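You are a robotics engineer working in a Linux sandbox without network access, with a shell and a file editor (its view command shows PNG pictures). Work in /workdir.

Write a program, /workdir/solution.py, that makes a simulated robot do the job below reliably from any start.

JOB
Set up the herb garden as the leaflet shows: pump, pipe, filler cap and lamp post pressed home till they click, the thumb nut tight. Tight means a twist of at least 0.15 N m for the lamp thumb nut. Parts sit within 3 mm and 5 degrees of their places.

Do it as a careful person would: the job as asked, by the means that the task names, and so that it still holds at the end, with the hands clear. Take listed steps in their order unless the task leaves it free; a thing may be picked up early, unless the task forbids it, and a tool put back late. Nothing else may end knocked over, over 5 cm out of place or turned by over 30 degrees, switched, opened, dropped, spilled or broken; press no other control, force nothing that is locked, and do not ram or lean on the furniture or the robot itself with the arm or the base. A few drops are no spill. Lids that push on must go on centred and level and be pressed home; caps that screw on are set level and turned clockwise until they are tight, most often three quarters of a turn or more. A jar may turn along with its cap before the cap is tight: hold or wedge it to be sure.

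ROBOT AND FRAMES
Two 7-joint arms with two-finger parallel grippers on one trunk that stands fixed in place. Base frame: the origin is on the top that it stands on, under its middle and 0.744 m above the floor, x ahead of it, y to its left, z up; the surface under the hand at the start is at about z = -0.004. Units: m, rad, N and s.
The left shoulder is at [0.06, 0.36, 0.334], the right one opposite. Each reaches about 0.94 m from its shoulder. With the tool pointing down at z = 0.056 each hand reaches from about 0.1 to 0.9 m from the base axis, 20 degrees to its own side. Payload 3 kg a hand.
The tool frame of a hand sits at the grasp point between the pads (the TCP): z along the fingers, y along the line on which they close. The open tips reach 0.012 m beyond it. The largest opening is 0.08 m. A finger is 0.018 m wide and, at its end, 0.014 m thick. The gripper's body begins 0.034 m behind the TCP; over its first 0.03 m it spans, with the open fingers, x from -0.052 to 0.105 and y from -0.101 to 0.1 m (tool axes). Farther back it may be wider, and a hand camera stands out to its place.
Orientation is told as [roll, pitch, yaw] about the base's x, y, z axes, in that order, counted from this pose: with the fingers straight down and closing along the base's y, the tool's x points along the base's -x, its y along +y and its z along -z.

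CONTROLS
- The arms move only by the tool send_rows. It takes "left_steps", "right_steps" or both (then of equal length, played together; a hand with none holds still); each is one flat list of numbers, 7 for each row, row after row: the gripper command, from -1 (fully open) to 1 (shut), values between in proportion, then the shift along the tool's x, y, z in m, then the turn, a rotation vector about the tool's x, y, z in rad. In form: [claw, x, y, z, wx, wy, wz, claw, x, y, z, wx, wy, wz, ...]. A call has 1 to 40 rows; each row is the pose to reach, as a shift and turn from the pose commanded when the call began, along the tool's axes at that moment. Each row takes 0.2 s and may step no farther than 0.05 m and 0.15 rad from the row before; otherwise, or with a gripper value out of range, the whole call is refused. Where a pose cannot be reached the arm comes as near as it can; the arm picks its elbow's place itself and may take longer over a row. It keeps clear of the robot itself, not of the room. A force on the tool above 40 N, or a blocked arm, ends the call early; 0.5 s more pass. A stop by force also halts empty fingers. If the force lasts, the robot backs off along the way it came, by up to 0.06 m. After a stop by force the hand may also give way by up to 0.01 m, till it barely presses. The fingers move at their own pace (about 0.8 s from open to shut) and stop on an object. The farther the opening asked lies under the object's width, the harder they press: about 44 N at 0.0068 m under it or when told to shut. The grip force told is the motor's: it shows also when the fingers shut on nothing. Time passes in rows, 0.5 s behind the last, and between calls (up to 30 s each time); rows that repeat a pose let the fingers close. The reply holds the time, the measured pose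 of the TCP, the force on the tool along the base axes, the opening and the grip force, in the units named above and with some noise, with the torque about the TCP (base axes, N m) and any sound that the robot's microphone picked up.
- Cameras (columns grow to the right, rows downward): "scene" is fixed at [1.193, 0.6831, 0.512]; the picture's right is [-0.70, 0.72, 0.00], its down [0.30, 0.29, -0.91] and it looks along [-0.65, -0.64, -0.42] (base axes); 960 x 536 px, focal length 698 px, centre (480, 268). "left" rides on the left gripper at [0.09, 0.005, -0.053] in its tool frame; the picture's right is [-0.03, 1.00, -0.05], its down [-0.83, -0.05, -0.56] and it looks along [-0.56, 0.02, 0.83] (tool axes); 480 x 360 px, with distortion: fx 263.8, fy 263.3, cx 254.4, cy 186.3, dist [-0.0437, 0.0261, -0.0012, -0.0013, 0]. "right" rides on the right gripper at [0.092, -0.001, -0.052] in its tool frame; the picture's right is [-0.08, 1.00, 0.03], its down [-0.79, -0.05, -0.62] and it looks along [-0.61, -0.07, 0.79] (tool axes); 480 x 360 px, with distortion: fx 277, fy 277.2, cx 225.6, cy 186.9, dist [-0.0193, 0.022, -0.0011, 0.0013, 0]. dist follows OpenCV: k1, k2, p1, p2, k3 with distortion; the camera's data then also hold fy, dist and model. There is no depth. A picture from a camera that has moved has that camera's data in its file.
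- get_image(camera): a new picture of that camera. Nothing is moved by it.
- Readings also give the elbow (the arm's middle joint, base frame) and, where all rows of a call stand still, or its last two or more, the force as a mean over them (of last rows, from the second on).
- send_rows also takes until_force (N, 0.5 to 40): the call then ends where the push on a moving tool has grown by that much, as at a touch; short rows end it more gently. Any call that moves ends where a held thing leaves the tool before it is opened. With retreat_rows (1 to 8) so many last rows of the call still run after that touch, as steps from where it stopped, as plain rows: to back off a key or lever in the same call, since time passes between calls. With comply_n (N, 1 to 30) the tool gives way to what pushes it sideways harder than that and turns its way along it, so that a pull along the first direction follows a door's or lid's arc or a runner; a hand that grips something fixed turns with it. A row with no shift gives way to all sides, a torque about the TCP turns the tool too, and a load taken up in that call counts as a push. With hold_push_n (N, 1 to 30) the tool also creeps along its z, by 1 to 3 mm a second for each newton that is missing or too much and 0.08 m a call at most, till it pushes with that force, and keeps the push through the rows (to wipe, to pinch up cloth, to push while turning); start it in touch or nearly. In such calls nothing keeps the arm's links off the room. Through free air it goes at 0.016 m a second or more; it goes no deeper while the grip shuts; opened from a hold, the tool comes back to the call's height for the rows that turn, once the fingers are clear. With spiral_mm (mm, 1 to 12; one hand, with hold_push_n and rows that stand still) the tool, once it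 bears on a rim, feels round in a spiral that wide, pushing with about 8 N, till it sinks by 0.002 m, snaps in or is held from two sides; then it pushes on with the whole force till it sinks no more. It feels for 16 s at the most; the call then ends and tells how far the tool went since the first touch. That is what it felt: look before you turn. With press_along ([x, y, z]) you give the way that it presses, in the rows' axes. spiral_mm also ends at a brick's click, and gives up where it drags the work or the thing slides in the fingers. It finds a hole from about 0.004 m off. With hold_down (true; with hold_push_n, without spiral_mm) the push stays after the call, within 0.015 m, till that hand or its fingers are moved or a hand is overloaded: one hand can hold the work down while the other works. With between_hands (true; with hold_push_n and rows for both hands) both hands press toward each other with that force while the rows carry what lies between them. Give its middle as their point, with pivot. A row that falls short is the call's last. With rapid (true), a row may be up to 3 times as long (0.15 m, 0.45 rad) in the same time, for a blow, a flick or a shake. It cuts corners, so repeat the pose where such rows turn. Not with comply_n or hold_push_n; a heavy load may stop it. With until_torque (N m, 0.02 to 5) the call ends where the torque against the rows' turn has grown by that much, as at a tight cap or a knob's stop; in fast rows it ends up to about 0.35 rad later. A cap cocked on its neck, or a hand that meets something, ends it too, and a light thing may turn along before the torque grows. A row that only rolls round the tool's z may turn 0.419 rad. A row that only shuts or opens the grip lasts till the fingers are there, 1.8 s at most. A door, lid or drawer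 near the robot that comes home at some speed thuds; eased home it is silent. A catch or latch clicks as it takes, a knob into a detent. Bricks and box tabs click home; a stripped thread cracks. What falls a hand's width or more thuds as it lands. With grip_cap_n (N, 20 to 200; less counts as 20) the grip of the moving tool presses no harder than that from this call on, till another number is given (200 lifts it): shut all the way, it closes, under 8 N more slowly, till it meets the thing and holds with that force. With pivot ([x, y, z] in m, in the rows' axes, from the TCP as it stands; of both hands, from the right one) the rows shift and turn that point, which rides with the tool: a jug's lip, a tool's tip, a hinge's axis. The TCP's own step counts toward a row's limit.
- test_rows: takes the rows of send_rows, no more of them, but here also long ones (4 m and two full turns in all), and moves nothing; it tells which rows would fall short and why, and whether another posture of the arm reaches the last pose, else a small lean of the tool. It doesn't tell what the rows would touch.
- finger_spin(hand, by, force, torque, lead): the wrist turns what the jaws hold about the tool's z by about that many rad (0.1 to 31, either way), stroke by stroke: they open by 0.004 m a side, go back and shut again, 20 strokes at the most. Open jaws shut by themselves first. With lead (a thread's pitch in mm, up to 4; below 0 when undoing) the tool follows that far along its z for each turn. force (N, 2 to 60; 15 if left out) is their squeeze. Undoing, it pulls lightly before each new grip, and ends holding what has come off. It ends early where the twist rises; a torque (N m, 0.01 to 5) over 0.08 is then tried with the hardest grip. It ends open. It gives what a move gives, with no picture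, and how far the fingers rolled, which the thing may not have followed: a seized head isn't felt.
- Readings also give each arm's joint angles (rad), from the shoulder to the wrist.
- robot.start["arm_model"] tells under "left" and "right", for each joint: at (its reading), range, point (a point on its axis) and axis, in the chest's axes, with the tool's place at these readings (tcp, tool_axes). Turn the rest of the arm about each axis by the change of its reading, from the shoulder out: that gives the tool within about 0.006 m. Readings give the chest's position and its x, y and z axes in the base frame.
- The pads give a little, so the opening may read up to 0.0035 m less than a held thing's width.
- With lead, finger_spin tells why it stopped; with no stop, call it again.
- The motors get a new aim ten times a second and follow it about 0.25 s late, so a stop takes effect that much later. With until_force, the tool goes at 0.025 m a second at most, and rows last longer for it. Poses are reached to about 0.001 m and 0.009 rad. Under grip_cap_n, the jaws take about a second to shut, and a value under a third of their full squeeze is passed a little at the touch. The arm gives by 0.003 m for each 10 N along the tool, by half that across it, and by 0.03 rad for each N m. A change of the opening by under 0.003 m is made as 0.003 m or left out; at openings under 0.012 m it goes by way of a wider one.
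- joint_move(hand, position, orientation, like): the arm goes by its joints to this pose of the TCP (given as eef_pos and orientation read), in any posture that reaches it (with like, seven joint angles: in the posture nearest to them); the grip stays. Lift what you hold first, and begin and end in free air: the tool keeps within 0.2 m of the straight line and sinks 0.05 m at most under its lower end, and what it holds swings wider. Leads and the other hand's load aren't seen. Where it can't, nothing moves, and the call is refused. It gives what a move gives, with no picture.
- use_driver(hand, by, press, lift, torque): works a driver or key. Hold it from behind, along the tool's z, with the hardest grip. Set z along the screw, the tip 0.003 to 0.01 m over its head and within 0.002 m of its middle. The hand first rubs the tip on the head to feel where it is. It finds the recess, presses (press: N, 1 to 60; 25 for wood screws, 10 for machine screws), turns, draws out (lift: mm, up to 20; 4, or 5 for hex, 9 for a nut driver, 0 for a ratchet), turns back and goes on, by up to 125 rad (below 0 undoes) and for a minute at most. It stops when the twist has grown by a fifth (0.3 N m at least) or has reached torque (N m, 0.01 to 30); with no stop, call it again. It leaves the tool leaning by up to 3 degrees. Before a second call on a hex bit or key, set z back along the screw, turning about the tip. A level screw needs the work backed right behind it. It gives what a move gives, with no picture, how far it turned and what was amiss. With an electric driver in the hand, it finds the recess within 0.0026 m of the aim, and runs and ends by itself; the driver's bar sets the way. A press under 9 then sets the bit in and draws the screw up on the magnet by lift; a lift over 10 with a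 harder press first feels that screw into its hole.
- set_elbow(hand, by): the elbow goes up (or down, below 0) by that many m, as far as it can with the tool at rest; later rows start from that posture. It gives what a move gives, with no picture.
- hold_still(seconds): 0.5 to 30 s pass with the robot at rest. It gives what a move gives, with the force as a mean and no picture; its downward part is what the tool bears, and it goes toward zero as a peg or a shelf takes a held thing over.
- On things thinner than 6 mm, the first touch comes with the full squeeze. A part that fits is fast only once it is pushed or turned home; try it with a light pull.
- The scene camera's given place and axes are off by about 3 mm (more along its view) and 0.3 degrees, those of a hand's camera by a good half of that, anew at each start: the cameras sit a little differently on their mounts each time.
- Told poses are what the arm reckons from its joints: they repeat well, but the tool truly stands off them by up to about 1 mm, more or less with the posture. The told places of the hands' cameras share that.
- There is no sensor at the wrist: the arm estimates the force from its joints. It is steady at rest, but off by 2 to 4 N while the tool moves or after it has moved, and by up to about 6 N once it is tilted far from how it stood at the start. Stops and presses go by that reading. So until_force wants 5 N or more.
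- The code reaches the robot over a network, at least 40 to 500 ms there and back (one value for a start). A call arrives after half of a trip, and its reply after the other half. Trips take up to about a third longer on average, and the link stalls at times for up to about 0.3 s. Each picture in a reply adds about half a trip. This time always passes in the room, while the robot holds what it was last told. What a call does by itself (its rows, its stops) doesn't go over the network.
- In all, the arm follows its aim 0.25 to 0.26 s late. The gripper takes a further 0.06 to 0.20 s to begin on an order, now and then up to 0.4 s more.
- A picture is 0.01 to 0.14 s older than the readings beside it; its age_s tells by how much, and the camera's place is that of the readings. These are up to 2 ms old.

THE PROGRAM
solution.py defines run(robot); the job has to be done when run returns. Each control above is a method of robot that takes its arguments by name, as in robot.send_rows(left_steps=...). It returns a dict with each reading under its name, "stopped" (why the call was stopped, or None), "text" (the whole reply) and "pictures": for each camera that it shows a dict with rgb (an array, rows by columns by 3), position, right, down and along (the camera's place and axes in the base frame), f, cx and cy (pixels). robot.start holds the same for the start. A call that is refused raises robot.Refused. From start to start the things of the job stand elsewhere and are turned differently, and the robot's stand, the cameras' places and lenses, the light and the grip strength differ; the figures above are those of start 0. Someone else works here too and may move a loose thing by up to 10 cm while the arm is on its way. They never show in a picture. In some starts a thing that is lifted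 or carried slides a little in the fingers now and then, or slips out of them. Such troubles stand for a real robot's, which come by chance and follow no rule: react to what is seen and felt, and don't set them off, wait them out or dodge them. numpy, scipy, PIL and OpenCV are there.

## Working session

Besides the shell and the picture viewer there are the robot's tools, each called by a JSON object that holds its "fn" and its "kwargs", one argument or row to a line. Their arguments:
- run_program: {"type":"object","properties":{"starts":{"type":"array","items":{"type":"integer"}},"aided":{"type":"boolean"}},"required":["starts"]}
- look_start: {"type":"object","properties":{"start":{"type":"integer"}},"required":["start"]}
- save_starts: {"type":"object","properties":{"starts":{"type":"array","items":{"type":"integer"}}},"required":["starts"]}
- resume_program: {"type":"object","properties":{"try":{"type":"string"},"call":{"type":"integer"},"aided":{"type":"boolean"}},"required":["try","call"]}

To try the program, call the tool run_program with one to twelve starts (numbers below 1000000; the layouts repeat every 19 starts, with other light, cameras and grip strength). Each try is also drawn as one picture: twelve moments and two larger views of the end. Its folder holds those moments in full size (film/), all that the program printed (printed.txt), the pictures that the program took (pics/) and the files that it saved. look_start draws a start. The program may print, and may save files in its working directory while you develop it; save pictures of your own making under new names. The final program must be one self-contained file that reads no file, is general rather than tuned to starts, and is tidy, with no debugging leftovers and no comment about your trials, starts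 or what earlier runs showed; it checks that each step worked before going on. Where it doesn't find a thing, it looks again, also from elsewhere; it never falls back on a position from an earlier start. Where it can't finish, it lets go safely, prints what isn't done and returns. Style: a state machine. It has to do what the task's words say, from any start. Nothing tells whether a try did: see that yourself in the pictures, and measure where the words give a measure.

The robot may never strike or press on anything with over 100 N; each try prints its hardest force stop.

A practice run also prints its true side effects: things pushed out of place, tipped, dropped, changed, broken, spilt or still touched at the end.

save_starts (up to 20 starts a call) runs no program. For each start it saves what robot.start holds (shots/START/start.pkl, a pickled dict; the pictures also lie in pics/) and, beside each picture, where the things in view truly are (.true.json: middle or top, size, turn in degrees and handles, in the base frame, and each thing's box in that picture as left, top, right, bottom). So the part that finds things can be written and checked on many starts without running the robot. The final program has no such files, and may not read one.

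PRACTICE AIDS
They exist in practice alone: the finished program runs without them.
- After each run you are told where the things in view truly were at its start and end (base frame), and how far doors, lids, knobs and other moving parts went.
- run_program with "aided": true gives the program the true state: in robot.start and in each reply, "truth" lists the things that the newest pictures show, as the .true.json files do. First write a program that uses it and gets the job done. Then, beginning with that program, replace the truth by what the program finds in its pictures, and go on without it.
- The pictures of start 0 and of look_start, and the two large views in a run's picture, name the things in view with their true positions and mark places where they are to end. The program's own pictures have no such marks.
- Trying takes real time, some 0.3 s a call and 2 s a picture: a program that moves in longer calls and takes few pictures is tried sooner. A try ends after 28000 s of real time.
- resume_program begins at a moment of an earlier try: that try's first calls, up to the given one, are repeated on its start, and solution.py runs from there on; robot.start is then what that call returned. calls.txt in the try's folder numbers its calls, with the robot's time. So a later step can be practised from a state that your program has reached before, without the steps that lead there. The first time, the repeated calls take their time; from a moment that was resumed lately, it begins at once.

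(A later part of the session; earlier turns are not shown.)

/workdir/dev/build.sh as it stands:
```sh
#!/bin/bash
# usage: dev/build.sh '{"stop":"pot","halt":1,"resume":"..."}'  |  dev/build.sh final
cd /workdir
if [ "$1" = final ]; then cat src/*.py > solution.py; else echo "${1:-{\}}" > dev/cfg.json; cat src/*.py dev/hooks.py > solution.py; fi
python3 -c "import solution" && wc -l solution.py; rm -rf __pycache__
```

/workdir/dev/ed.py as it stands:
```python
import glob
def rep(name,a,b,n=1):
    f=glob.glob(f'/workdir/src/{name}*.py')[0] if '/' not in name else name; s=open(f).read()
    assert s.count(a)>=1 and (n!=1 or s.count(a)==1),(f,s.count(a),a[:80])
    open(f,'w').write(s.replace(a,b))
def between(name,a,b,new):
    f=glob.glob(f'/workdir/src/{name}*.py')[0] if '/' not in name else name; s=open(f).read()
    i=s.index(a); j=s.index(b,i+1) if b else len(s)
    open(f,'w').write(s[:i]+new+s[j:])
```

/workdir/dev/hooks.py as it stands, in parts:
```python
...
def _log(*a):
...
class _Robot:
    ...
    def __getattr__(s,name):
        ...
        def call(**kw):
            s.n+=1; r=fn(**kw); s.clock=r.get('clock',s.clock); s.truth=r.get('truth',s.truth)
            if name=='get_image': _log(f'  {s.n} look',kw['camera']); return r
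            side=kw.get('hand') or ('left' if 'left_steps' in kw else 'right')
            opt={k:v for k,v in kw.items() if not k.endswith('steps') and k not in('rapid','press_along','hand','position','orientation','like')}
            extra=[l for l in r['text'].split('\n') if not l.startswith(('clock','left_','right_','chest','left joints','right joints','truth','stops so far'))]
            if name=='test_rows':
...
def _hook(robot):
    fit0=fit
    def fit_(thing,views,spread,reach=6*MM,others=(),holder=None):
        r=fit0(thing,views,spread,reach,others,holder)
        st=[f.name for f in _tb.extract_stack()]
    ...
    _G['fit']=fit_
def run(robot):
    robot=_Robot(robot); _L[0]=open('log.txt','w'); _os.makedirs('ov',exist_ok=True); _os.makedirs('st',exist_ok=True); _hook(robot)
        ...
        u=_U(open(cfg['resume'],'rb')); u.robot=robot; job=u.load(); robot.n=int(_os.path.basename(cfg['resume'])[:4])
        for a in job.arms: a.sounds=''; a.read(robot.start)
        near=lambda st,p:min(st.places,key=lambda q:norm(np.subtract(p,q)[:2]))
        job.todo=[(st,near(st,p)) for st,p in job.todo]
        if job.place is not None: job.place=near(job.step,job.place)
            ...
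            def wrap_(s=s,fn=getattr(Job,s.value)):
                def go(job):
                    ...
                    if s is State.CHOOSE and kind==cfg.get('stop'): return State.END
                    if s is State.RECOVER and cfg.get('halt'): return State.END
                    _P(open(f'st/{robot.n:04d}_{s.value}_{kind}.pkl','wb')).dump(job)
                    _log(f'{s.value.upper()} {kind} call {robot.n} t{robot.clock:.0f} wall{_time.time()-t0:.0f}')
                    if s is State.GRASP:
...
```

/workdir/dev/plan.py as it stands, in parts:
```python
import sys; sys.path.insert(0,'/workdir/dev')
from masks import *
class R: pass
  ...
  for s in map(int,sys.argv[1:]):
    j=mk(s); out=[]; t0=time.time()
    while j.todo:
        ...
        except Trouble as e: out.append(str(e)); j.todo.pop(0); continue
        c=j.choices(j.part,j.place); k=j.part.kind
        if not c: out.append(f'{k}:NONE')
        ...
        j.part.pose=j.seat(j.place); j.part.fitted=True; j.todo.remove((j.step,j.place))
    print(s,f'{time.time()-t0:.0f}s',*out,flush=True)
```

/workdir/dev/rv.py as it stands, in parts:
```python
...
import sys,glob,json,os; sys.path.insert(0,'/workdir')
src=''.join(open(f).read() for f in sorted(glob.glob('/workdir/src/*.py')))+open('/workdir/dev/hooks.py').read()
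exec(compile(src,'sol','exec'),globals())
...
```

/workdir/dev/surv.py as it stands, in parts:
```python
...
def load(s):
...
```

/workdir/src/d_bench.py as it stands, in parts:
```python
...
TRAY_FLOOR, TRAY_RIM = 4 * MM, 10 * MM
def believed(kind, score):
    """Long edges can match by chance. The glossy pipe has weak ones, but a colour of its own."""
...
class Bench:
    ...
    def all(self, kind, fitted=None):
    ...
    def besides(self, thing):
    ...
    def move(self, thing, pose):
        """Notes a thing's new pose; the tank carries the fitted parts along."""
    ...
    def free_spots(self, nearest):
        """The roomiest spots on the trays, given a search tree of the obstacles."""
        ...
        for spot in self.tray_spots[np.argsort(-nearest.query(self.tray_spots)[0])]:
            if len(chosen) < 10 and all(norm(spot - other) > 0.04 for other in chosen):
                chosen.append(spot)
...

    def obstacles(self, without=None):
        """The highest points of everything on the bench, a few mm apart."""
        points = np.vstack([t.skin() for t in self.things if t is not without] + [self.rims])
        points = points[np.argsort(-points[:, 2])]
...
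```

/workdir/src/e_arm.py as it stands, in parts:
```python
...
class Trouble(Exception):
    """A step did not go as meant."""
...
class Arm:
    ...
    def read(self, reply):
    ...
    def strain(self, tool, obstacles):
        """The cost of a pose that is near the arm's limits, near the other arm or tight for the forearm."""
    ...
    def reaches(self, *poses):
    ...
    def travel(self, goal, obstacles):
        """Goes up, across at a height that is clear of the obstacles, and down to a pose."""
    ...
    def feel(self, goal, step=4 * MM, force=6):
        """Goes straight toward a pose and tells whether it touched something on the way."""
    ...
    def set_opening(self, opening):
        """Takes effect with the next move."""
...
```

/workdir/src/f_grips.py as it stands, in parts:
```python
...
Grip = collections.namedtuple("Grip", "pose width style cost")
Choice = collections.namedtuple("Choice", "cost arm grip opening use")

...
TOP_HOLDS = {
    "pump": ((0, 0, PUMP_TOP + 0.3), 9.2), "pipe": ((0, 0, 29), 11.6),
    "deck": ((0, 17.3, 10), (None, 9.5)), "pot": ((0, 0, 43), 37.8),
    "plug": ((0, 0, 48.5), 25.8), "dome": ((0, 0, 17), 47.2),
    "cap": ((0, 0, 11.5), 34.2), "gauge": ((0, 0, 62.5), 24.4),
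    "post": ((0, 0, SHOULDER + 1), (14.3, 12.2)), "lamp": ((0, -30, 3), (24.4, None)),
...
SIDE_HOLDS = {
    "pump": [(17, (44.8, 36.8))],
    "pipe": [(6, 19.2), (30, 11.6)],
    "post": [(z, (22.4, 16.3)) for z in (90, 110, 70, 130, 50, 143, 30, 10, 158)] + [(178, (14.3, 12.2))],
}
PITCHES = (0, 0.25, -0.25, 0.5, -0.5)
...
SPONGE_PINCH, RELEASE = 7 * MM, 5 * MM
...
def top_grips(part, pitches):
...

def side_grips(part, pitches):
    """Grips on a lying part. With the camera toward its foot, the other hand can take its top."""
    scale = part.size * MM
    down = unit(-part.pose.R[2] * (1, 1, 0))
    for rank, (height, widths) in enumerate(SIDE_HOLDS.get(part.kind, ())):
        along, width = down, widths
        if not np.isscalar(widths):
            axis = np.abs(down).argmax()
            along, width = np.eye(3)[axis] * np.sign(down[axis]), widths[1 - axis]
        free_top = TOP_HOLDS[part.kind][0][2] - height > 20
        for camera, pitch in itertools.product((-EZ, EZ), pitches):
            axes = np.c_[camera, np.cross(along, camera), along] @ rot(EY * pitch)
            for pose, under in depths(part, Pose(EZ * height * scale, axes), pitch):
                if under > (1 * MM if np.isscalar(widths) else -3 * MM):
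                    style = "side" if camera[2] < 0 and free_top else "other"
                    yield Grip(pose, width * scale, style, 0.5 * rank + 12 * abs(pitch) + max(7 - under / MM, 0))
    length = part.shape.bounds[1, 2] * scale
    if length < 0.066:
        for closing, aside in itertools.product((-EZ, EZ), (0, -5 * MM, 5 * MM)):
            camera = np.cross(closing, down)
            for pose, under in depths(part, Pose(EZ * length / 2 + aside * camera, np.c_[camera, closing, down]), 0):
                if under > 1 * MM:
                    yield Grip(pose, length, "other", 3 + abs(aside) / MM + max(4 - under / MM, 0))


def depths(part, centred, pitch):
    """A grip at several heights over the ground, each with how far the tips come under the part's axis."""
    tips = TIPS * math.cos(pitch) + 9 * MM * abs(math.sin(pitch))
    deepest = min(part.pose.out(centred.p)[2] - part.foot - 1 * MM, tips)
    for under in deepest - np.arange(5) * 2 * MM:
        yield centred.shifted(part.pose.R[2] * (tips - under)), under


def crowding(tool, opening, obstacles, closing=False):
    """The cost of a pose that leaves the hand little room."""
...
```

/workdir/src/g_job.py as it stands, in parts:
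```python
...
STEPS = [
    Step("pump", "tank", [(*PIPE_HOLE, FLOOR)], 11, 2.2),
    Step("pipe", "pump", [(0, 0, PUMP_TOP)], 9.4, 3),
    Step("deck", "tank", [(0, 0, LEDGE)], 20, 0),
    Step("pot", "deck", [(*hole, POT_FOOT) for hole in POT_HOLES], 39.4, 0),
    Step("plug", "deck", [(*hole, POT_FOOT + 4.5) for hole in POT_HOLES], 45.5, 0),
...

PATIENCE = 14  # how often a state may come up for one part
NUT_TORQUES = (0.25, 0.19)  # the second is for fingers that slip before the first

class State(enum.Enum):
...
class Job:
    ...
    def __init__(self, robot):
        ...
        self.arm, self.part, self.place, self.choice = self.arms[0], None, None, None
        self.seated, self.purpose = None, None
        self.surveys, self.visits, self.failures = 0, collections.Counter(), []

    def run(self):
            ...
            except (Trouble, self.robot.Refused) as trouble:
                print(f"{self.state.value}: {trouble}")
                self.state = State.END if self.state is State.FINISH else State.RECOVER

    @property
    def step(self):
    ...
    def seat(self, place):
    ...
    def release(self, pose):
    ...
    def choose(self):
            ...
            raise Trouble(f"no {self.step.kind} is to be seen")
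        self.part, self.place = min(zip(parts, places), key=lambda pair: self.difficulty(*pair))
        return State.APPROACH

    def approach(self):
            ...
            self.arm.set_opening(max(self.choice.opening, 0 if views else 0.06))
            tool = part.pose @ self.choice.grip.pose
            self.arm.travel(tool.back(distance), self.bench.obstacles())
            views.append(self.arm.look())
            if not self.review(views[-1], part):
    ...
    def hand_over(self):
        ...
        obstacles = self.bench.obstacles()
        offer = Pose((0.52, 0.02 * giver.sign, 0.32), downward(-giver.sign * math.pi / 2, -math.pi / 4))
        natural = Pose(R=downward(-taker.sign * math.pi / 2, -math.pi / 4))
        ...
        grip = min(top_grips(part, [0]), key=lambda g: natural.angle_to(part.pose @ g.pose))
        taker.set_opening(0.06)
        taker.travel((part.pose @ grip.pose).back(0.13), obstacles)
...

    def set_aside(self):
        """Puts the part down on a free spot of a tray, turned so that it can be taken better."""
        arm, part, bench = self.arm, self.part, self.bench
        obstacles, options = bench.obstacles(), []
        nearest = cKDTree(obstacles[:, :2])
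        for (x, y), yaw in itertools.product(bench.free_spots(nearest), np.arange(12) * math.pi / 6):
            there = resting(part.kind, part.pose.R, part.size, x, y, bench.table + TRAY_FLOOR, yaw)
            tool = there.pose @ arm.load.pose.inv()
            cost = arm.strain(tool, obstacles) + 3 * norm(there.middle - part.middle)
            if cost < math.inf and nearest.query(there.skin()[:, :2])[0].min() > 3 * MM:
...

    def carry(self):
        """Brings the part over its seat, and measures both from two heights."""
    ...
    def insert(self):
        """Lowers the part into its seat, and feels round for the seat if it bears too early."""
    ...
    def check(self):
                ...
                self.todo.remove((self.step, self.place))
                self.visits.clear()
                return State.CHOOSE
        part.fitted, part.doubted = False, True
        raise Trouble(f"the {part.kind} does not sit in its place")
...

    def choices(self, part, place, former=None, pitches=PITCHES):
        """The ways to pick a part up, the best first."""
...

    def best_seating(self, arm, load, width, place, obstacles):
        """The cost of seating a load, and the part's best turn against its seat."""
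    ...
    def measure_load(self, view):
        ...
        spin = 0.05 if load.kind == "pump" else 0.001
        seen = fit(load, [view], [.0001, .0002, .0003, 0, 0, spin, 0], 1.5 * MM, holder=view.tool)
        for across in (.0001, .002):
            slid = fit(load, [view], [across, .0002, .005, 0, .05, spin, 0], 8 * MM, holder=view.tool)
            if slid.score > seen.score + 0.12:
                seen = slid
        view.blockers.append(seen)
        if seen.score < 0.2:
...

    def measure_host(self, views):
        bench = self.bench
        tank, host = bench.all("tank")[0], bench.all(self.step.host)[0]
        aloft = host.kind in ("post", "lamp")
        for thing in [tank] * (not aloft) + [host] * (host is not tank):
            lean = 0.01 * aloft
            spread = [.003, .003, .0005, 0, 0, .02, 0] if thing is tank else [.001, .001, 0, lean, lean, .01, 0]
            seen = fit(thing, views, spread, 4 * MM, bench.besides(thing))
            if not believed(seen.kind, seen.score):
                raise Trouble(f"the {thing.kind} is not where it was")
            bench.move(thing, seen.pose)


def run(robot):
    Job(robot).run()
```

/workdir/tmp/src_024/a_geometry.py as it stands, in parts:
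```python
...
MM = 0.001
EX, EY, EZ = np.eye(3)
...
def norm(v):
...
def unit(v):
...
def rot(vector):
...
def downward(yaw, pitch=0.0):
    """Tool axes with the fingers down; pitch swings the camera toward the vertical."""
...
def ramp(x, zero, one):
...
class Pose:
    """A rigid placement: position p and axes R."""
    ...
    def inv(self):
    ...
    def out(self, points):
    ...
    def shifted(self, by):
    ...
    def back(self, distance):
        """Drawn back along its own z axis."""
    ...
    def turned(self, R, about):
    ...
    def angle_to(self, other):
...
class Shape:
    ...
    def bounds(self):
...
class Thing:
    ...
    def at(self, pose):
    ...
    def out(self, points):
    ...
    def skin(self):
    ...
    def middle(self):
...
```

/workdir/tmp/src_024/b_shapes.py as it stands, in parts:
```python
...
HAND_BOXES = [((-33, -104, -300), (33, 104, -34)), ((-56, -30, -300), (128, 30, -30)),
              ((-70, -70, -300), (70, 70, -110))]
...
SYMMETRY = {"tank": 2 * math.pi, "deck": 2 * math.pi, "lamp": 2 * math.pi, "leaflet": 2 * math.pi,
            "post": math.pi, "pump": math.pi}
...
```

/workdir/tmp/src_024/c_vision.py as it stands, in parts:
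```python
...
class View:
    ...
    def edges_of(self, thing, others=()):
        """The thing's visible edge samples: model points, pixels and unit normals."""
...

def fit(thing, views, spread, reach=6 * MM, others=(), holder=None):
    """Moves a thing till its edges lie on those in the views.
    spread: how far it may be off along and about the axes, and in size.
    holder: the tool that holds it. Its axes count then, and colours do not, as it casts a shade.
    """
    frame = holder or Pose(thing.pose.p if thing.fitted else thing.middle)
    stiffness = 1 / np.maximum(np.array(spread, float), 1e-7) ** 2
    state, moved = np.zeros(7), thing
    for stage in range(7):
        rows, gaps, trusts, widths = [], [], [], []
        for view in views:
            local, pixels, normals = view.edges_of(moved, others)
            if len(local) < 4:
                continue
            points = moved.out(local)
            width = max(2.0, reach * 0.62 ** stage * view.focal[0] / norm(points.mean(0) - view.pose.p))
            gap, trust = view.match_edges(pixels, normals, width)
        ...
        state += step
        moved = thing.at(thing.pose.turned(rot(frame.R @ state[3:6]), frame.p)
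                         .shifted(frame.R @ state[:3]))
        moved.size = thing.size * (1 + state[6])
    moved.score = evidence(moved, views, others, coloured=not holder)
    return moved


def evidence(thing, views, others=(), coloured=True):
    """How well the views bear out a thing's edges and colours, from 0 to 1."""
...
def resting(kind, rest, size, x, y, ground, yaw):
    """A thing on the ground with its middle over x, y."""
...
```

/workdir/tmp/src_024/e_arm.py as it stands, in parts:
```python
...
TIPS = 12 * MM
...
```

View /workdir/tmp/m.png

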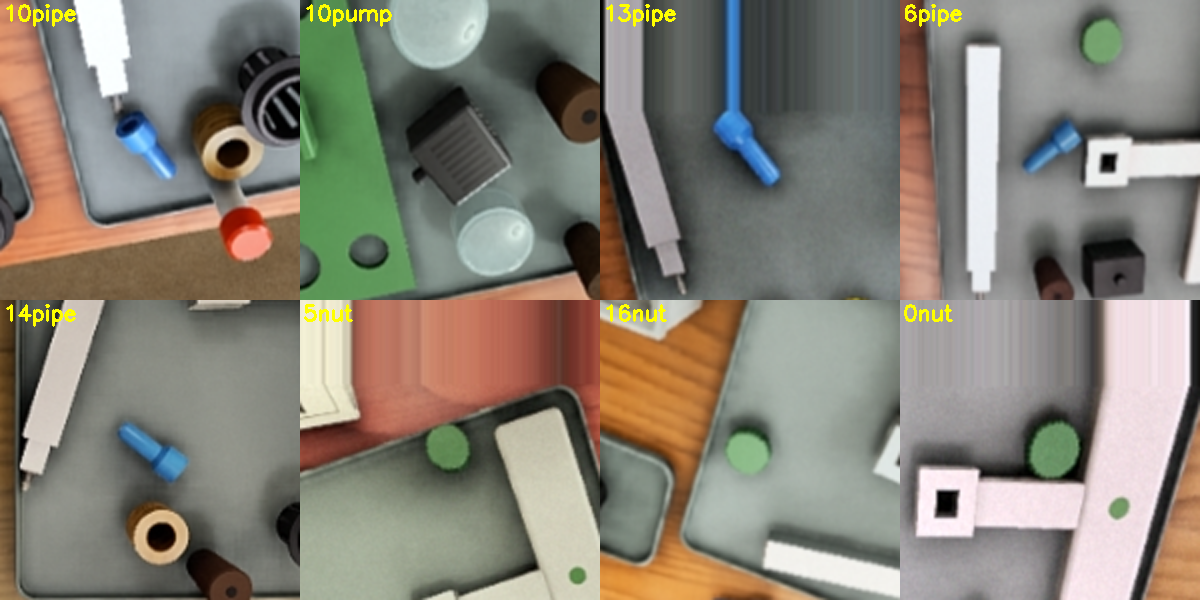

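```bash
cd /workdir && cat > tmp/p.py <<'E'
import sys; sys.path.insert(0,'/workdir/dev')
from ed import *
between('f','def side_grips(','def crowding(','''def side_grips(part, pitches):
    """Grips on a lying part. With the camera toward its foot, the other hand can take its top."""
    scale = part.size * MM
    down = unit(-part.pose.R[2] * (1, 1, 0))
    for rank, (height, widths) in enumerate(SIDE_HOLDS.get(part.kind, ())):
        along, width, flat = down, widths, not np.isscalar(widths)
        if flat:
            axis = np.abs(down).argmax()
            along, width = np.eye(3)[axis] * np.sign(down[axis]), widths[1 - axis]
        free_top = TOP_HOLDS[part.kind][0][2] - height > 20
        for camera, pitch in itertools.product((-EZ, EZ), pitches):
            level = Pose(EZ * height * scale, np.c_[camera, np.cross(along, camera), along])
            for pose, cost in depths(part, level, pitch, -4 * MM if flat else 1 * MM):
                yield Grip(pose, width * scale, "side" if camera[2] < 0 and free_top else "other", cost + rank / 2)
    length = part.shape.bounds[1, 2] * scale
    for closing, aside, pitch in itertools.product((-EZ, EZ), (0, -5 * MM, 5 * MM), pitches):
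        if length < 0.066:
            camera = np.cross(closing, down)
            level = Pose(EZ * length / 2 + aside * camera, np.c_[camera, closing, down])
            for pose, cost in depths(part, level, pitch, 0):
                yield Grip(pose, length, "other", cost + 3 + abs(aside) / MM)


def depths(part, level, pitch, least):
    """A grip at several depths, with their costs. The tips come at least so far under the part's axis."""
    tips = TIPS * math.cos(pitch) + 9 * MM * abs(math.sin(pitch))
    least += 6 * MM * abs(pitch)
    deepest = min(part.pose.out(level.p)[2] - part.foot - 1 * MM, tips)
    for under in np.arange(deepest, least, -max(1.5 * MM, (deepest - least) / 7)):
        pose = (level @ Pose(R=rot(EY * pitch))).shifted(part.pose.R[2] * (tips - under))
        yield pose, 8 * abs(pitch) + 20 * ramp(under - least, 8 * MM, 0) ** 2


''')
rep('f','"cost arm grip opening use"','"cost arm grip tool opening use"')
rep('f','''def crowding(''','''def lowest_of_hand(tool):
    boxes = np.array(HAND_BOXES) * MM * tool.R[2]
    return tool.p[2] + boxes.min(1).sum(1).min()


def crowding(''')
between('g','    def choices(','    def best_seating(','''    def choices(self, part, place, former=None, pitches=PITCHES, without=None):
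        """The ways to pick a part up, the best first. With no place, it is only to be set aside."""
        obstacles = self.bench.obstacles(part, without)
        nearby = obstacles[np.abs(obstacles - part.middle)[:, :2].max(1) < 0.28]
        onward, found = {}, []
        for grip in (top_grips if part.pose.tilt < 0.6 else side_grips)(part, pitches):
            tool = part.pose @ grip.pose
            if lowest_of_hand(tool) < self.bench.table + TRAY_RIM or former and tool.angle_to(former.tool) > 0.6:
                continue
            crowd, opening = min((crowding(tool, grip.width + extra, nearby, True) + cost, grip.width + extra)
                                 for extra, cost in ((14 * MM, 0), (7 * MM, 1.5)))
            if crowd == math.inf:
                continue
            crowd += sum(12 * ramp(norm(tool.p - failed.p) / 0.03 + tool.angle_to(failed), 1, 0)
                         for failed in self.failures)
            for arm in [former.arm] if former else self.arms:
                cost, use = 15, State.SET_ASIDE
                if place and grip.style == "side":
                    cost, use = 0, State.HAND_OVER
                elif place and grip.style == "top" and not (part.kind == "nut" and grip.cost):
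                    key = arm.side, round(grip.pose.R[2, 0], 2), round(grip.pose.yaw, 2) * (part.kind in SYMMETRY)
                    if key not in onward:
                        onward[key] = self.best_seating(arm, part.at(grip.pose.inv()), grip.width, place, obstacles)
                    if onward[key][0] < 35:
                        cost, use = onward[key][0], State.CARRY
                cost += grip.cost + crowd + arm.strain(tool, obstacles)
                if cost < math.inf:
                    found.append(Choice(cost, arm, grip, tool, opening, use))
        return sorted(found, key=lambda choice: choice.cost)

    def difficulty(self, part, place, **limits):
        return min((choice.cost for choice in self.choices(part, place, **limits)), default=HOPELESS)

    def blocker(self, part, place):
        """The loose neighbour that is best taken out of the way of a part."""
        kinds = [step.kind for step in STEPS]
        nearest = cKDTree(part.skin()[:, :2])
        gaps = {thing: nearest.query(thing.skin()[:, :2])[0].min()
                for thing in self.bench.besides(part) if thing.kind in kinds and not thing.fitted}
        costs = {thing: self.difficulty(thing, None) for thing in sorted(gaps, key=gaps.get)[:4] if gaps[thing] < 0.11}
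        costs = {thing: cost + self.difficulty(part, place, without=thing) + 100 * gaps[thing]
                 for thing, cost in costs.items() if cost < HOPELESS}
        if not costs:
            raise Trouble(f"there is no way to take the {part.kind}")
        return min(costs, key=costs.get)

    def reachable(self, choices):
        for choice in choices[:25]:
            self.use(choice.arm)
            if choice.arm.reaches(choice.tool.back(0.15), choice.tool, choice.tool.shifted(EZ * 0.12)):
                return choice
        raise Trouble(f"the {self.part.kind} is out of reach")

    def aside_tool(self):
        """Where to put the load down: on a tray, with room to take it again."""
        arm, part, bench = self.arm, self.part, self.bench
        obstacles, options = bench.obstacles(), []
        nearest = cKDTree(obstacles[:, :2])
        for (x, y), yaw in itertools.product(bench.free_spots(nearest), np.arange(24) * math.pi / 12):
            there = resting(part.kind, part.pose.R, part.size, x, y, bench.table + TRAY_FLOOR, yaw)
            if nearest.query(there.skin()[:, :2])[0].min() > 4 * MM:
                tool, way = there.pose @ arm.load.pose.inv(), norm(there.middle - part.middle)
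                cost = arm.strain(tool, obstacles) + 3 * way + 20 * (way < 0.15 and not self.place)
                if cost < math.inf:
                    cost += 6 * ramp(nearest.query((x, y))[0], 0.07, 0.02)
                    options.append((cost + crowding(tool, arm.width + 2 * RELEASE, obstacles), tool, there))
        best, best_tool = math.inf, None
        for cost, tool, there in sorted(options, key=lambda option: option[0])[:40]:
            if best <= cost + 4:
                break
            cost += self.difficulty(there, self.place, pitches=[0]) if self.place else 0
            if cost < best:
                best, best_tool = cost, tool
        if not best_tool:
            raise Trouble(f"there is no room to put the {part.kind} down")
        return best_tool

''')
between('g','    def set_aside(','    def carry(','''    def set_aside(self):
        """Puts the part down where it can be taken better, or is out of the way."""
        arm, tool = self.arm, self.aside_tool()
        arm.travel(tool.shifted(EZ * 0.02), self.bench.obstacles())
        arm.feel(tool.shifted(-EZ * (0.5 if self.part.kind == "plug" else 5) * MM), 1.5 * MM)
        self.release(arm.pose @ arm.load.pose)
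        return State.CHOOSE

''')
rep('g','''        self.part, self.place = min(zip(parts, places), key=lambda pair: self.difficulty(*pair))
''','''        costs = {pair: self.difficulty(*pair) for pair in zip(parts, places)}
        self.part, self.place = min(costs, key=costs.get)
        if min(costs.values()) == HOPELESS:
            self.part, self.place = self.blocker(self.part, self.place), None
''')
rep('g','''            tool = part.pose @ self.choice.grip.pose
            self.arm.travel(tool.back(distance), self.bench.obstacles())
''','''            self.arm.travel(self.choice.tool.back(distance), self.bench.obstacles())
''')
rep('g','PATIENCE = 14  # how often a state may come up for one part\n','PATIENCE = 10  # how often a state may come up for one part\nHOPELESS = 200  # the cost of a part that cannot be taken\n')
rep('g','''                print(f"{self.state.value}: {trouble}")
''','''                print(f"{self.state.value}: {trouble}")
                if self.choice:
                    self.failures.append(self.choice.tool)
''')
rep('g','''                self.visits.clear()
''','''                self.visits.clear()
                self.failures.clear()
''')
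between('g','        offer = Pose((0.52','        taker.set_opening(0.06)','''        grips = list(top_grips(giver.load, [0]))
        pitch = -math.acos((giver.load.pose @ grips[0].pose).R[2, 2].clip(-1, 1)) / 2
        meeting = Pose((0.52, 0.02 * taker.sign, 0.36), downward(-taker.sign * math.pi / 2, pitch))
        facing = Pose(R=downward(-giver.sign * math.pi / 2, pitch))
        offers = {grip: meeting @ (giver.load.pose @ grip.pose).inv() for grip in grips}
        grip = min(offers, key=lambda grip: facing.angle_to(offers[grip]))
        giver.travel(offers[grip], obstacles)
        part = giver.load.at(giver.pose @ giver.load.pose)
''')
rep('d','''    def obstacles(self, without=None):''','''    def obstacles(self, *without):''')
rep('d','if t is not without]','if t not in without]')
rep('d','len(chosen) < 10 and all(norm(spot - other) > 0.04','len(chosen) < 16 and all(norm(spot - other) > 0.04')
between('g','        seen = fit(load, [view], [.0001','        view.blockers.append(seen)','''        seen = fit(load, [view], [.0001, .0002, .0003, 0, 0, spin, 0], 1.5 * MM, holder=view.tool)
        for across, swing in ((.0001, 0), (.0001, .05), (.002, .05)):
            slid = fit(load, [view], [across, .0002, .005, 0, swing, spin, 0], 8 * MM, holder=view.tool)
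            if slid.score > seen.score + 0.12 + min(2 * slid.pose.angle_to(load.pose), 0.08):
                seen = slid
''')
between('g','    def measure_host(','def run(','''    def measure_host(self, views):
        """Finds the tank with all that is fitted to it, and then the one thing that takes the part."""
        bench = self.bench
        tank, host = bench.all("tank")[0], bench.all(self.step.host)[0]
        lean = 0.01 * (host.kind in ("post", "lamp"))
        if not lean:
            riders = bench.all("deck", True) or bench.all("pump", True)
            fits = [fit(tank, views, [.003, .003, .0005, 0, 0, .02, 0], reach, bench.besides(tank), riders=riders)
                    for reach in (1.5 * MM, 4 * MM)]
            seen = max(fits, key=lambda thing: thing.score)
            if not believed("deck", seen.score):
                raise Trouble("the tank is not where it was")
            bench.move(tank, seen.pose)
        if host is not tank:
            seen = fit(host, views, [.001, .001, 0, lean, lean, .01, 0], (4 if lean else 2) * MM, bench.besides(host))
            if not believed(host.kind, seen.score):
                raise Trouble(f"the {host.kind} is not where it was")
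            bench.move(host, seen.pose)


''')
rep('c','others=(), holder=None):','others=(), holder=None, riders=()):')
rep('c','''as it casts a shade.
''','''as it casts a shade.
    riders: those of the others that move with it.
''')
rep('c','''    state, moved = np.zeros(7), thing
    for stage in range(7):
        rows, gaps, trusts, widths = [], [], [], []
        for view in views:
            local, pixels, normals = view.edges_of(moved, others)
            if len(local) < 4:
                continue
            points = moved.out(local)
''','''    state, pieces = np.zeros(7), [thing, *riders]
    covers = [others] + [[other for other in (thing, *others) if other is not rider] for rider in riders]
    for stage in range(7):
        rows, gaps, trusts, widths = [], [], [], []
        for view, (moved, cover) in itertools.product(views, zip(pieces, covers)):
            local, pixels, normals = view.edges_of(moved, cover)
            if len(local) < 4:
                continue
            points = moved.out(local)
''')
rep('c','''        moved = thing.at(thing.pose.turned(rot(frame.R @ state[3:6]), frame.p)
                         .shifted(frame.R @ state[:3]))
        moved.size = thing.size * (1 + state[6])
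    moved.score = evidence(moved, views, others, coloured=not holder)
    return moved
''','''        pieces = [piece.at(piece.pose.turned(rot(frame.R @ state[3:6]), frame.p).shifted(frame.R @ state[:3]))
                  for piece in (thing, *riders)]
        pieces[0].size = thing.size * (1 + state[6])
    pieces[0].score = np.mean([evidence(piece, views, cover, not holder) for piece, cover in zip(pieces, covers)])
    return pieces[0]
''')
rep('/workdir/dev/hooks.py','''    def fit_(thing,views,spread,reach=6*MM,others=(),holder=None):
        r=fit0(thing,views,spread,reach,others,holder)''','''    def fit_(thing,views,spread,reach=6*MM,others=(),holder=None,riders=()):
        r=fit0(thing,views,spread,reach,others,holder,riders)''')
rep('/workdir/dev/hooks.py',"if s is State.RECOVER and cfg.get('halt'): return State.END","""if s is State.RECOVER and cfg.get('halt'):
                        cfg['halt']-=1
                        if not cfg['halt']: return State.END""")
rep('/workdir/dev/hooks.py',"        for a in job.arms: a.sounds=''; a.read(robot.start)\n","        for a in job.arms: a.sounds=''; a.read(robot.start)\n        job.__dict__.setdefault('failures',[])\n")
between('/workdir/dev/plan.py',"        c=j.choices(j.part,j.place)","    print(s,",'''        c=j.choices(j.part,j.place)[0]; k=j.part.kind; t=c.tool; n+=1
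        if n>30: break
        if c.cost>8 or k in('post','pipe'):
            out.append(f"{k}:{c.cost:.0f}{c.arm.side[0]}/{c.use.value[0]}/z{c.grip.pose.p[2]*1e3:.0f}/g{c.grip.cost:.0f}/t{math.acos(min(1,-t.R[2,2])):.1f}")
        if c.use is State.SET_ASIDE:
            j.arm=c.arm; j.arm.load=j.part.at(c.grip.pose.inv()); j.arm.width=c.grip.width; j.bench.things.remove(j.part)
            try: j.part.pose=j.aside_tool()@j.arm.load.pose
            except Trouble as e: out.append(str(e))
            j.bench.things.append(j.part); out.append(f'>{j.part.middle[0]:.2f},{j.part.middle[1]:.2f}'); continue
        j.part.pose=j.seat(j.place); j.part.fitted=True; j.todo.remove((j.step,j.place))
''')
rep('/workdir/dev/plan.py','out=[]; t0','out=[]; n=0; t0')
E
python3 tmp/p.py; cat > dev/plans.sh <<'E'
cd /workdir; (OMP_NUM_THREADS=1 python3 dev/plan.py 0 1 2 3 4 5 6 7 8 9 > tmp/d1.txt 2>&1 & OMP_NUM_THREADS=1 python3 dev/plan.py 10 11 12 13 14 15 16 17 18 > tmp/d2.txt 2>&1; wait; cat tmp/d1.txt tmp/d2.txt)
E
bash dev/plans.sh
```

```text
0 32s pipe:0l/c/z42/g0/t0.0 no plug is to be seen post:3l/h/z136/g2/t0.0
1 37s pipe:16l/h/z5/g10/t0.4 post:5l/h/z31/g5/t0.0
2 36s pipe:3l/h/z5/g3/t0.1 post:10l/h/z66/g8/t0.0
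3 35s pipe:0l/h/z6/g0/t0.1 post:7l/h/z88/g3/t0.0
4 40s pipe:21l/s/z21/g3/t0.1 >0.60,0.20 pipe:2l/h/z5/g0/t0.1 post:13l/h/z46/g9/t0.0
5 38s pipe:3l/h/z5/g0/t0.1 post:1l/h/z69/g1/t0.0 nut:21l/s/z18/g4/t0.5 >0.40,0.26
6 39s pipe:27l/s/z27/g8/t0.1 >0.66,0.30 pipe:0l/h/z5/g0/t0.1 post:10l/h/z102/g8/t0.0
7 38s pipe:11l/h/z5/g3/t0.1 cap:8l/c/z23/g0/t0.0 post:7l/h/z133/g6/t0.1
8 39s pipe:5r/h/z5/g3/t0.3 post:18l/h/z139/g11/t0.5
9 37s cap:15l/s/z23/g0/t0.0 >0.44,0.28 lamp:21l/s/z18/g4/t0.5 >0.59,0.34 lamp:15l/s/z15/g0/t0.0 >0.59,0.34 lamp:15l/s/z15/g0/t0.0 >0.59,0.34 lamp:15l/s/z15/g0/t0.0 >0.59,0.34 lamp:15l/s/z15/g0/t0.0 >0.59,0.34 lamp:15l/s/z15/g0/t0.0 >0.59,0.34 lamp:15l/s/z15/g0/t0.0 >0.59,0.34 lamp:15l/s/z15/g0/t0.0 >0.59,0.34 lamp:15l/s/z15/g0/t0.0 >0.59,0.34 lamp:15l/s/z15/g0/t0.0 >0.59,0.34 lamp:15l/s/z15/g0/t0.0 >0.59,0.34 lamp:15l/s/z15/g0/t0.0 >0.59,0.34 lamp:15l/s/z15/g0/t0.0 >0.59,0.34 lamp:15l/s/z15/g0/t0.0 >0.59,0.34 lamp:15l/s/z15/g0/t0.0 >0.59,0.34 lamp:15l/s/z15/g0/t0.0 >0.59,0.34 lamp:15l/s/z15/g0/t0.0 >0.59,0.34 lamp:15l/s/z15/g0/t0.0 >0.59,0.34 lamp:15l/s/z15/g0/t0.0 >0.59,0.34 lamp:15l/s/z15/g0/t0.0 >0.59,0.34 lamp:15l/s/z15/g0/t0.0 >0.59,0.34 lamp:15l/s/z15/g0/t0.0 >0.59,0.34 lamp:15l/s/z15/g0/t0.0 >0.59,0.34 lamp:15l/s/z15/g0/t0.0 >0.59,0.34 lamp:15l/s/z15/g0/t0.0 >0.59,0.34 lamp:15l/s/z15/g0/t0.0 >0.59,0.34 lamp:15l/s/z15/g0/t0.0 >0.59,0.34 lamp:15l/s/z15/g0/t0.0 >0.59,0.34
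10 49s dome:18r/s/z32/g2/t0.3 >0.47,0.22 pot:15l/s/z57/g0/t0.0 >0.52,0.26 pot:15l/s/z57/g0/t0.0 >0.36,0.26 pipe:21l/h/z5/g16/t0.1 post:3l/h/z115/g1/t0.0 lamp:10r/c/z15/g0/t0.0
11 33s pipe:3l/h/z5/g0/t0.1 post:9l/h/z106/g8/t0.0 nut:10l/c/z15/g0/t0.0
12 38s pipe:24l/s/z23/g6/t0.1 >0.58,0.13 pipe:1r/h/z6/g0/t0.1 post:20l/h/z146/g15/t0.5 nut:9r/c/z15/g0/t0.0
13 36s pump:11l/h/z16/g4/t0.5 pipe:18l/s/z22/g3/t0.1 >0.55,0.35 pipe:0l/h/z6/g0/t0.1 dome:21r/s/z31/g4/t0.5 >0.72,-0.23 post:7l/h/z126/g5/t0.0
14 43s pipe:22l/s/z30/g6/t0.4 >0.62,0.24 pipe:2l/h/z6/g2/t0.4 post:24l/s/z10/g8/t0.5 >0.62,0.24 post:0l/h/z94/g0/t0.0
15 40s pipe:0l/c/z42/g0/t0.0 post:23l/s/z187/g7/t0.0 >0.58,0.41 post:0l/h/z95/g0/t0.0 nut:16r/c/z15/g0/t0.0
16 41s pump:22r/s/z16/g4/t0.0 >0.37,-0.28 pipe:19l/h/z5/g15/t0.6 post:2l/h/z105/g0/t0.1 nut:19l/s/z18/g4/t0.5 >0.61,0.25
17 41s pipe:24l/s/z24/g8/t0.1 >0.59,0.32 pipe:0l/h/z6/g0/t0.1 dome:19r/s/z33/g4/t0.5 >0.52,-0.31 post:7l/h/z152/g6/t0.5
18 36s pipe:0l/h/z6/g0/t0.1 post:9l/h/z142/g6/t0.5
```

```bash
cd /workdir && cat > tmp/p.py <<'E'
import sys; sys.path.insert(0,'/workdir/dev')
from ed import *
between('f','def side_grips(','def lowest_of_hand(','''def side_grips(part, pitches):
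    """Grips on a lying part. With the camera toward its foot, the other hand can take its top."""
    scale, down = part.size * MM, -part.pose.R[2]
    across = unit(np.cross(EZ, down))
    for rank, (height, widths) in enumerate(SIDE_HOLDS.get(part.kind, ())):
        closing, width, flat = across, widths, not np.isscalar(widths)
        if flat:
            closing, width = across.round(), widths[np.abs(across).argmax()]
        free_top = TOP_HOLDS[part.kind][0][2] - height > 20
        for sign, pitch in itertools.product((1, -1), pitches):
            for pose, cost in depths(part, EZ * height * scale, sign * closing, pitch, -4 * MM * flat):
                yield Grip(pose, width * scale, "side" if sign > 0 and free_top else "other", cost + rank / 2)
    length = part.shape.bounds[1, 2] * scale
    if length < 0.066:
        for sign, aside, pitch in itertools.product((1, -1), (0, -4 * MM, 4 * MM, -7 * MM, 7 * MM), pitches):
            for pose, cost in depths(part, EZ * length / 2 + aside * across, sign * EZ, pitch, -2 * MM):
                yield Grip(pose, length, "other", cost + 3 + abs(aside) / MM)


def depths(part, centre, closing, pitch, least):
    """A grip at several depths, with their costs. The tips come at least so far under its centre."""
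    camera = unit(np.cross(closing, -part.pose.R[2]))
    centred = Pose(centre, np.c_[camera, closing, np.cross(camera, closing)] @ rot(EY * pitch))
    tips = TIPS * math.cos(pitch) + 9 * MM * abs(math.sin(pitch))
    least += 6 * MM * abs(pitch)
    deepest = min(part.pose.out(centre)[2] - part.foot - 1 * MM, tips)
    for under in np.arange(deepest, least, -max(1 * MM, (deepest - least) / 10)):
        yield (centred.shifted(part.pose.R[2] * (tips - under)),
               8 * abs(pitch) + 20 * ramp(under - least, 8 * MM, 0) ** 2)


''')
rep('g','''            if nearest.query(there.skin()[:, :2])[0].min() > 4 * MM:
                tool, way = there.pose @ arm.load.pose.inv(), norm(there.middle - part.middle)
                cost = arm.strain(tool, obstacles) + 3 * way + 20 * (way < 0.15 and not self.place)
''','''            if nearest.query(there.skin()[:, :2])[0].min() > 4 * MM:
                tool, way = there.pose @ arm.load.pose.inv(), norm(there.middle - part.middle)
                cost = arm.strain(tool, obstacles) + 3 * way + 30 * ramp(way, 0.16, 0.08) * (not self.place)
''')
rep('g','''                for thing in self.bench.besides(part) if thing.kind in kinds and not thing.fitted}''','''                for thing in self.bench.besides(part)
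                if thing.kind in kinds and not thing.fitted and thing not in self.cleared}''')
rep('g','''        return min(costs, key=costs.get)

    def reachable''','''        return min(costs, key=costs.get)

    def reachable''')
rep('g','''        self.release(arm.pose @ arm.load.pose)
''','''        self.release(arm.pose @ arm.load.pose)
        self.cleared.append(self.part)
''')
rep('g','''                self.visits.clear()
                self.failures.clear()
''','''                self.visits, self.failures, self.cleared = collections.Counter(), [], []
''')
rep('g','''        self.seated, self.purpose = None, None
        self.surveys, self.visits, self.failures = 0, collections.Counter(), []
''','''        self.seated, self.purpose, self.surveys = None, None, 0
        self.visits, self.failures, self.cleared = collections.Counter(), [], []
''')
rep('/workdir/dev/hooks.py',"job.__dict__.setdefault('failures',[])","job.__dict__.setdefault('failures',[]); job.__dict__.setdefault('cleared',[])")
rep('/workdir/dev/plan.py','*out,flush','*out[:12],flush')
E
python3 tmp/p.py; bash dev/plans.sh
```

```text
0 36s pipe:0l/c/z42/g0/t0.0 no plug is to be seen post:3l/h/z136/g2/t0.0
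1 46s pipe:16l/s/z31/g1/t0.0 >0.62,0.23 pipe:1l/h/z6/g0/t0.0 post:5l/h/z31/g4/t0.0
2 36s pipe:0l/h/z5/g0/t0.0 post:10l/h/z66/g8/t0.0
3 38s pipe:0l/h/z5/g0/t0.0 post:6l/h/z88/g4/t0.0
4 42s pipe:21l/s/z21/g3/t0.1 >0.60,0.20 pipe:0l/h/z5/g0/t0.0 post:12l/h/z46/g9/t0.0
5 39s pipe:2l/h/z5/g0/t0.0 post:1l/h/z69/g1/t0.0 nut:21l/s/z18/g4/t0.5 >0.40,0.26
6 42s pipe:20l/s/z27/g1/t0.0 >0.66,0.30 pipe:0l/h/z5/g0/t0.0 post:10l/h/z102/g7/t0.0
7 40s pipe:8l/h/z5/g1/t0.0 cap:8l/c/z23/g0/t0.0 post:7l/h/z133/g6/t0.1
8 41s pipe:15r/h/z5/g11/t0.3 post:17l/h/z139/g13/t0.5
9 39s pipe:17l/h/z5/g15/t0.0 post:5l/h/z127/g4/t0.0
10 52s pump:43r/s/z26/g22/t0.3 >0.52,0.26 gauge:15l/s/z77/g0/t0.0 >0.36,0.26 pipe:19l/h/z5/g16/t0.0 post:3l/h/z115/g2/t0.0 lamp:10r/c/z15/g0/t0.0
11 37s pipe:4l/h/z5/g2/t0.3 post:9l/h/z106/g7/t0.0 nut:10l/c/z15/g0/t0.0
12 40s pipe:21l/s/z23/g4/t0.1 >0.58,0.13 pipe:1r/h/z6/g0/t0.0 post:20l/h/z146/g15/t0.5 nut:9r/c/z15/g0/t0.0
13 41s pump:11l/h/z16/g5/t0.5 pipe:18l/s/z29/g1/t0.0 >0.55,0.35 pipe:2l/h/z5/g0/t0.0 dome:21r/s/z31/g4/t0.5 >0.72,-0.23 post:7l/h/z126/g6/t0.0
14 50s pipe:21l/s/z30/g4/t0.3 >0.62,0.24 pipe:0l/h/z6/g0/t0.0 post:24l/s/z10/g8/t0.5 >0.62,0.24 post:0l/h/z94/g0/t0.0
15 43s pipe:0l/c/z42/g0/t0.0 post:23l/s/z187/g5/t0.0 >0.54,0.35 post:0l/h/z95/g0/t0.0 nut:16r/c/z15/g0/t0.0
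16 43s pump:22r/s/z24/g5/t0.0 >0.37,-0.28 pipe:10l/h/z5/g5/t0.5 post:2l/h/z105/g0/t0.1 nut:19l/s/z18/g4/t0.5 >0.61,0.25
17 39s pipe:20l/h/z5/g11/t0.3 dome:19r/s/z33/g4/t0.5 >0.52,-0.31 post:7l/h/z152/g7/t0.5
18 38s pipe:0l/h/z6/g0/t0.0 post:9l/h/z142/g6/t0.5
```

```bash
cd /workdir && cat > tmp/p.py <<'E'
import sys; sys.path.insert(0,'/workdir/dev')
from ed import *
rep('/workdir/dev/hooks.py',"if name=='get_image': _log(f'  {s.n} look',kw['camera']); return r","""if name=='get_image':
                _log(f'  {s.n} look',kw['camera'])
                if 'truth' in r: print(_json.dumps([s.n,r['truth']],default=str),file=open('truth.jsonl','a'))
                return r""")
E
python3 tmp/p.py; cat > dev/sum.sh <<'E'
#!/bin/bash
# dev/sum.sh 025 : one block per try
for d in /workdir/runs/$1_start*; do f=$d/log.txt; echo "== $(basename $d) $(grep -E '^[A-Z]' $f | tail -1) | spirals $(grep -c spiral_mm $f) aside $(grep -c ^SET_ASIDE $f) elbow $(grep -c set_elbow $f) snaps $(grep -c 'heard: snap' $f)"; awk '/^[A-Z]/{st=$1" "$2" "$4} /^!!/{print "   ",st,$0} /heard: [^s]/{print "   ",st,$0} /missing \{./{print "   ",st,$0}' $f | cut -c1-200 | head -${2:-8}; done
E
chmod +x dev/sum.sh; dev/build.sh '{"halt":4}'
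```

```text
1880 solution.py
```

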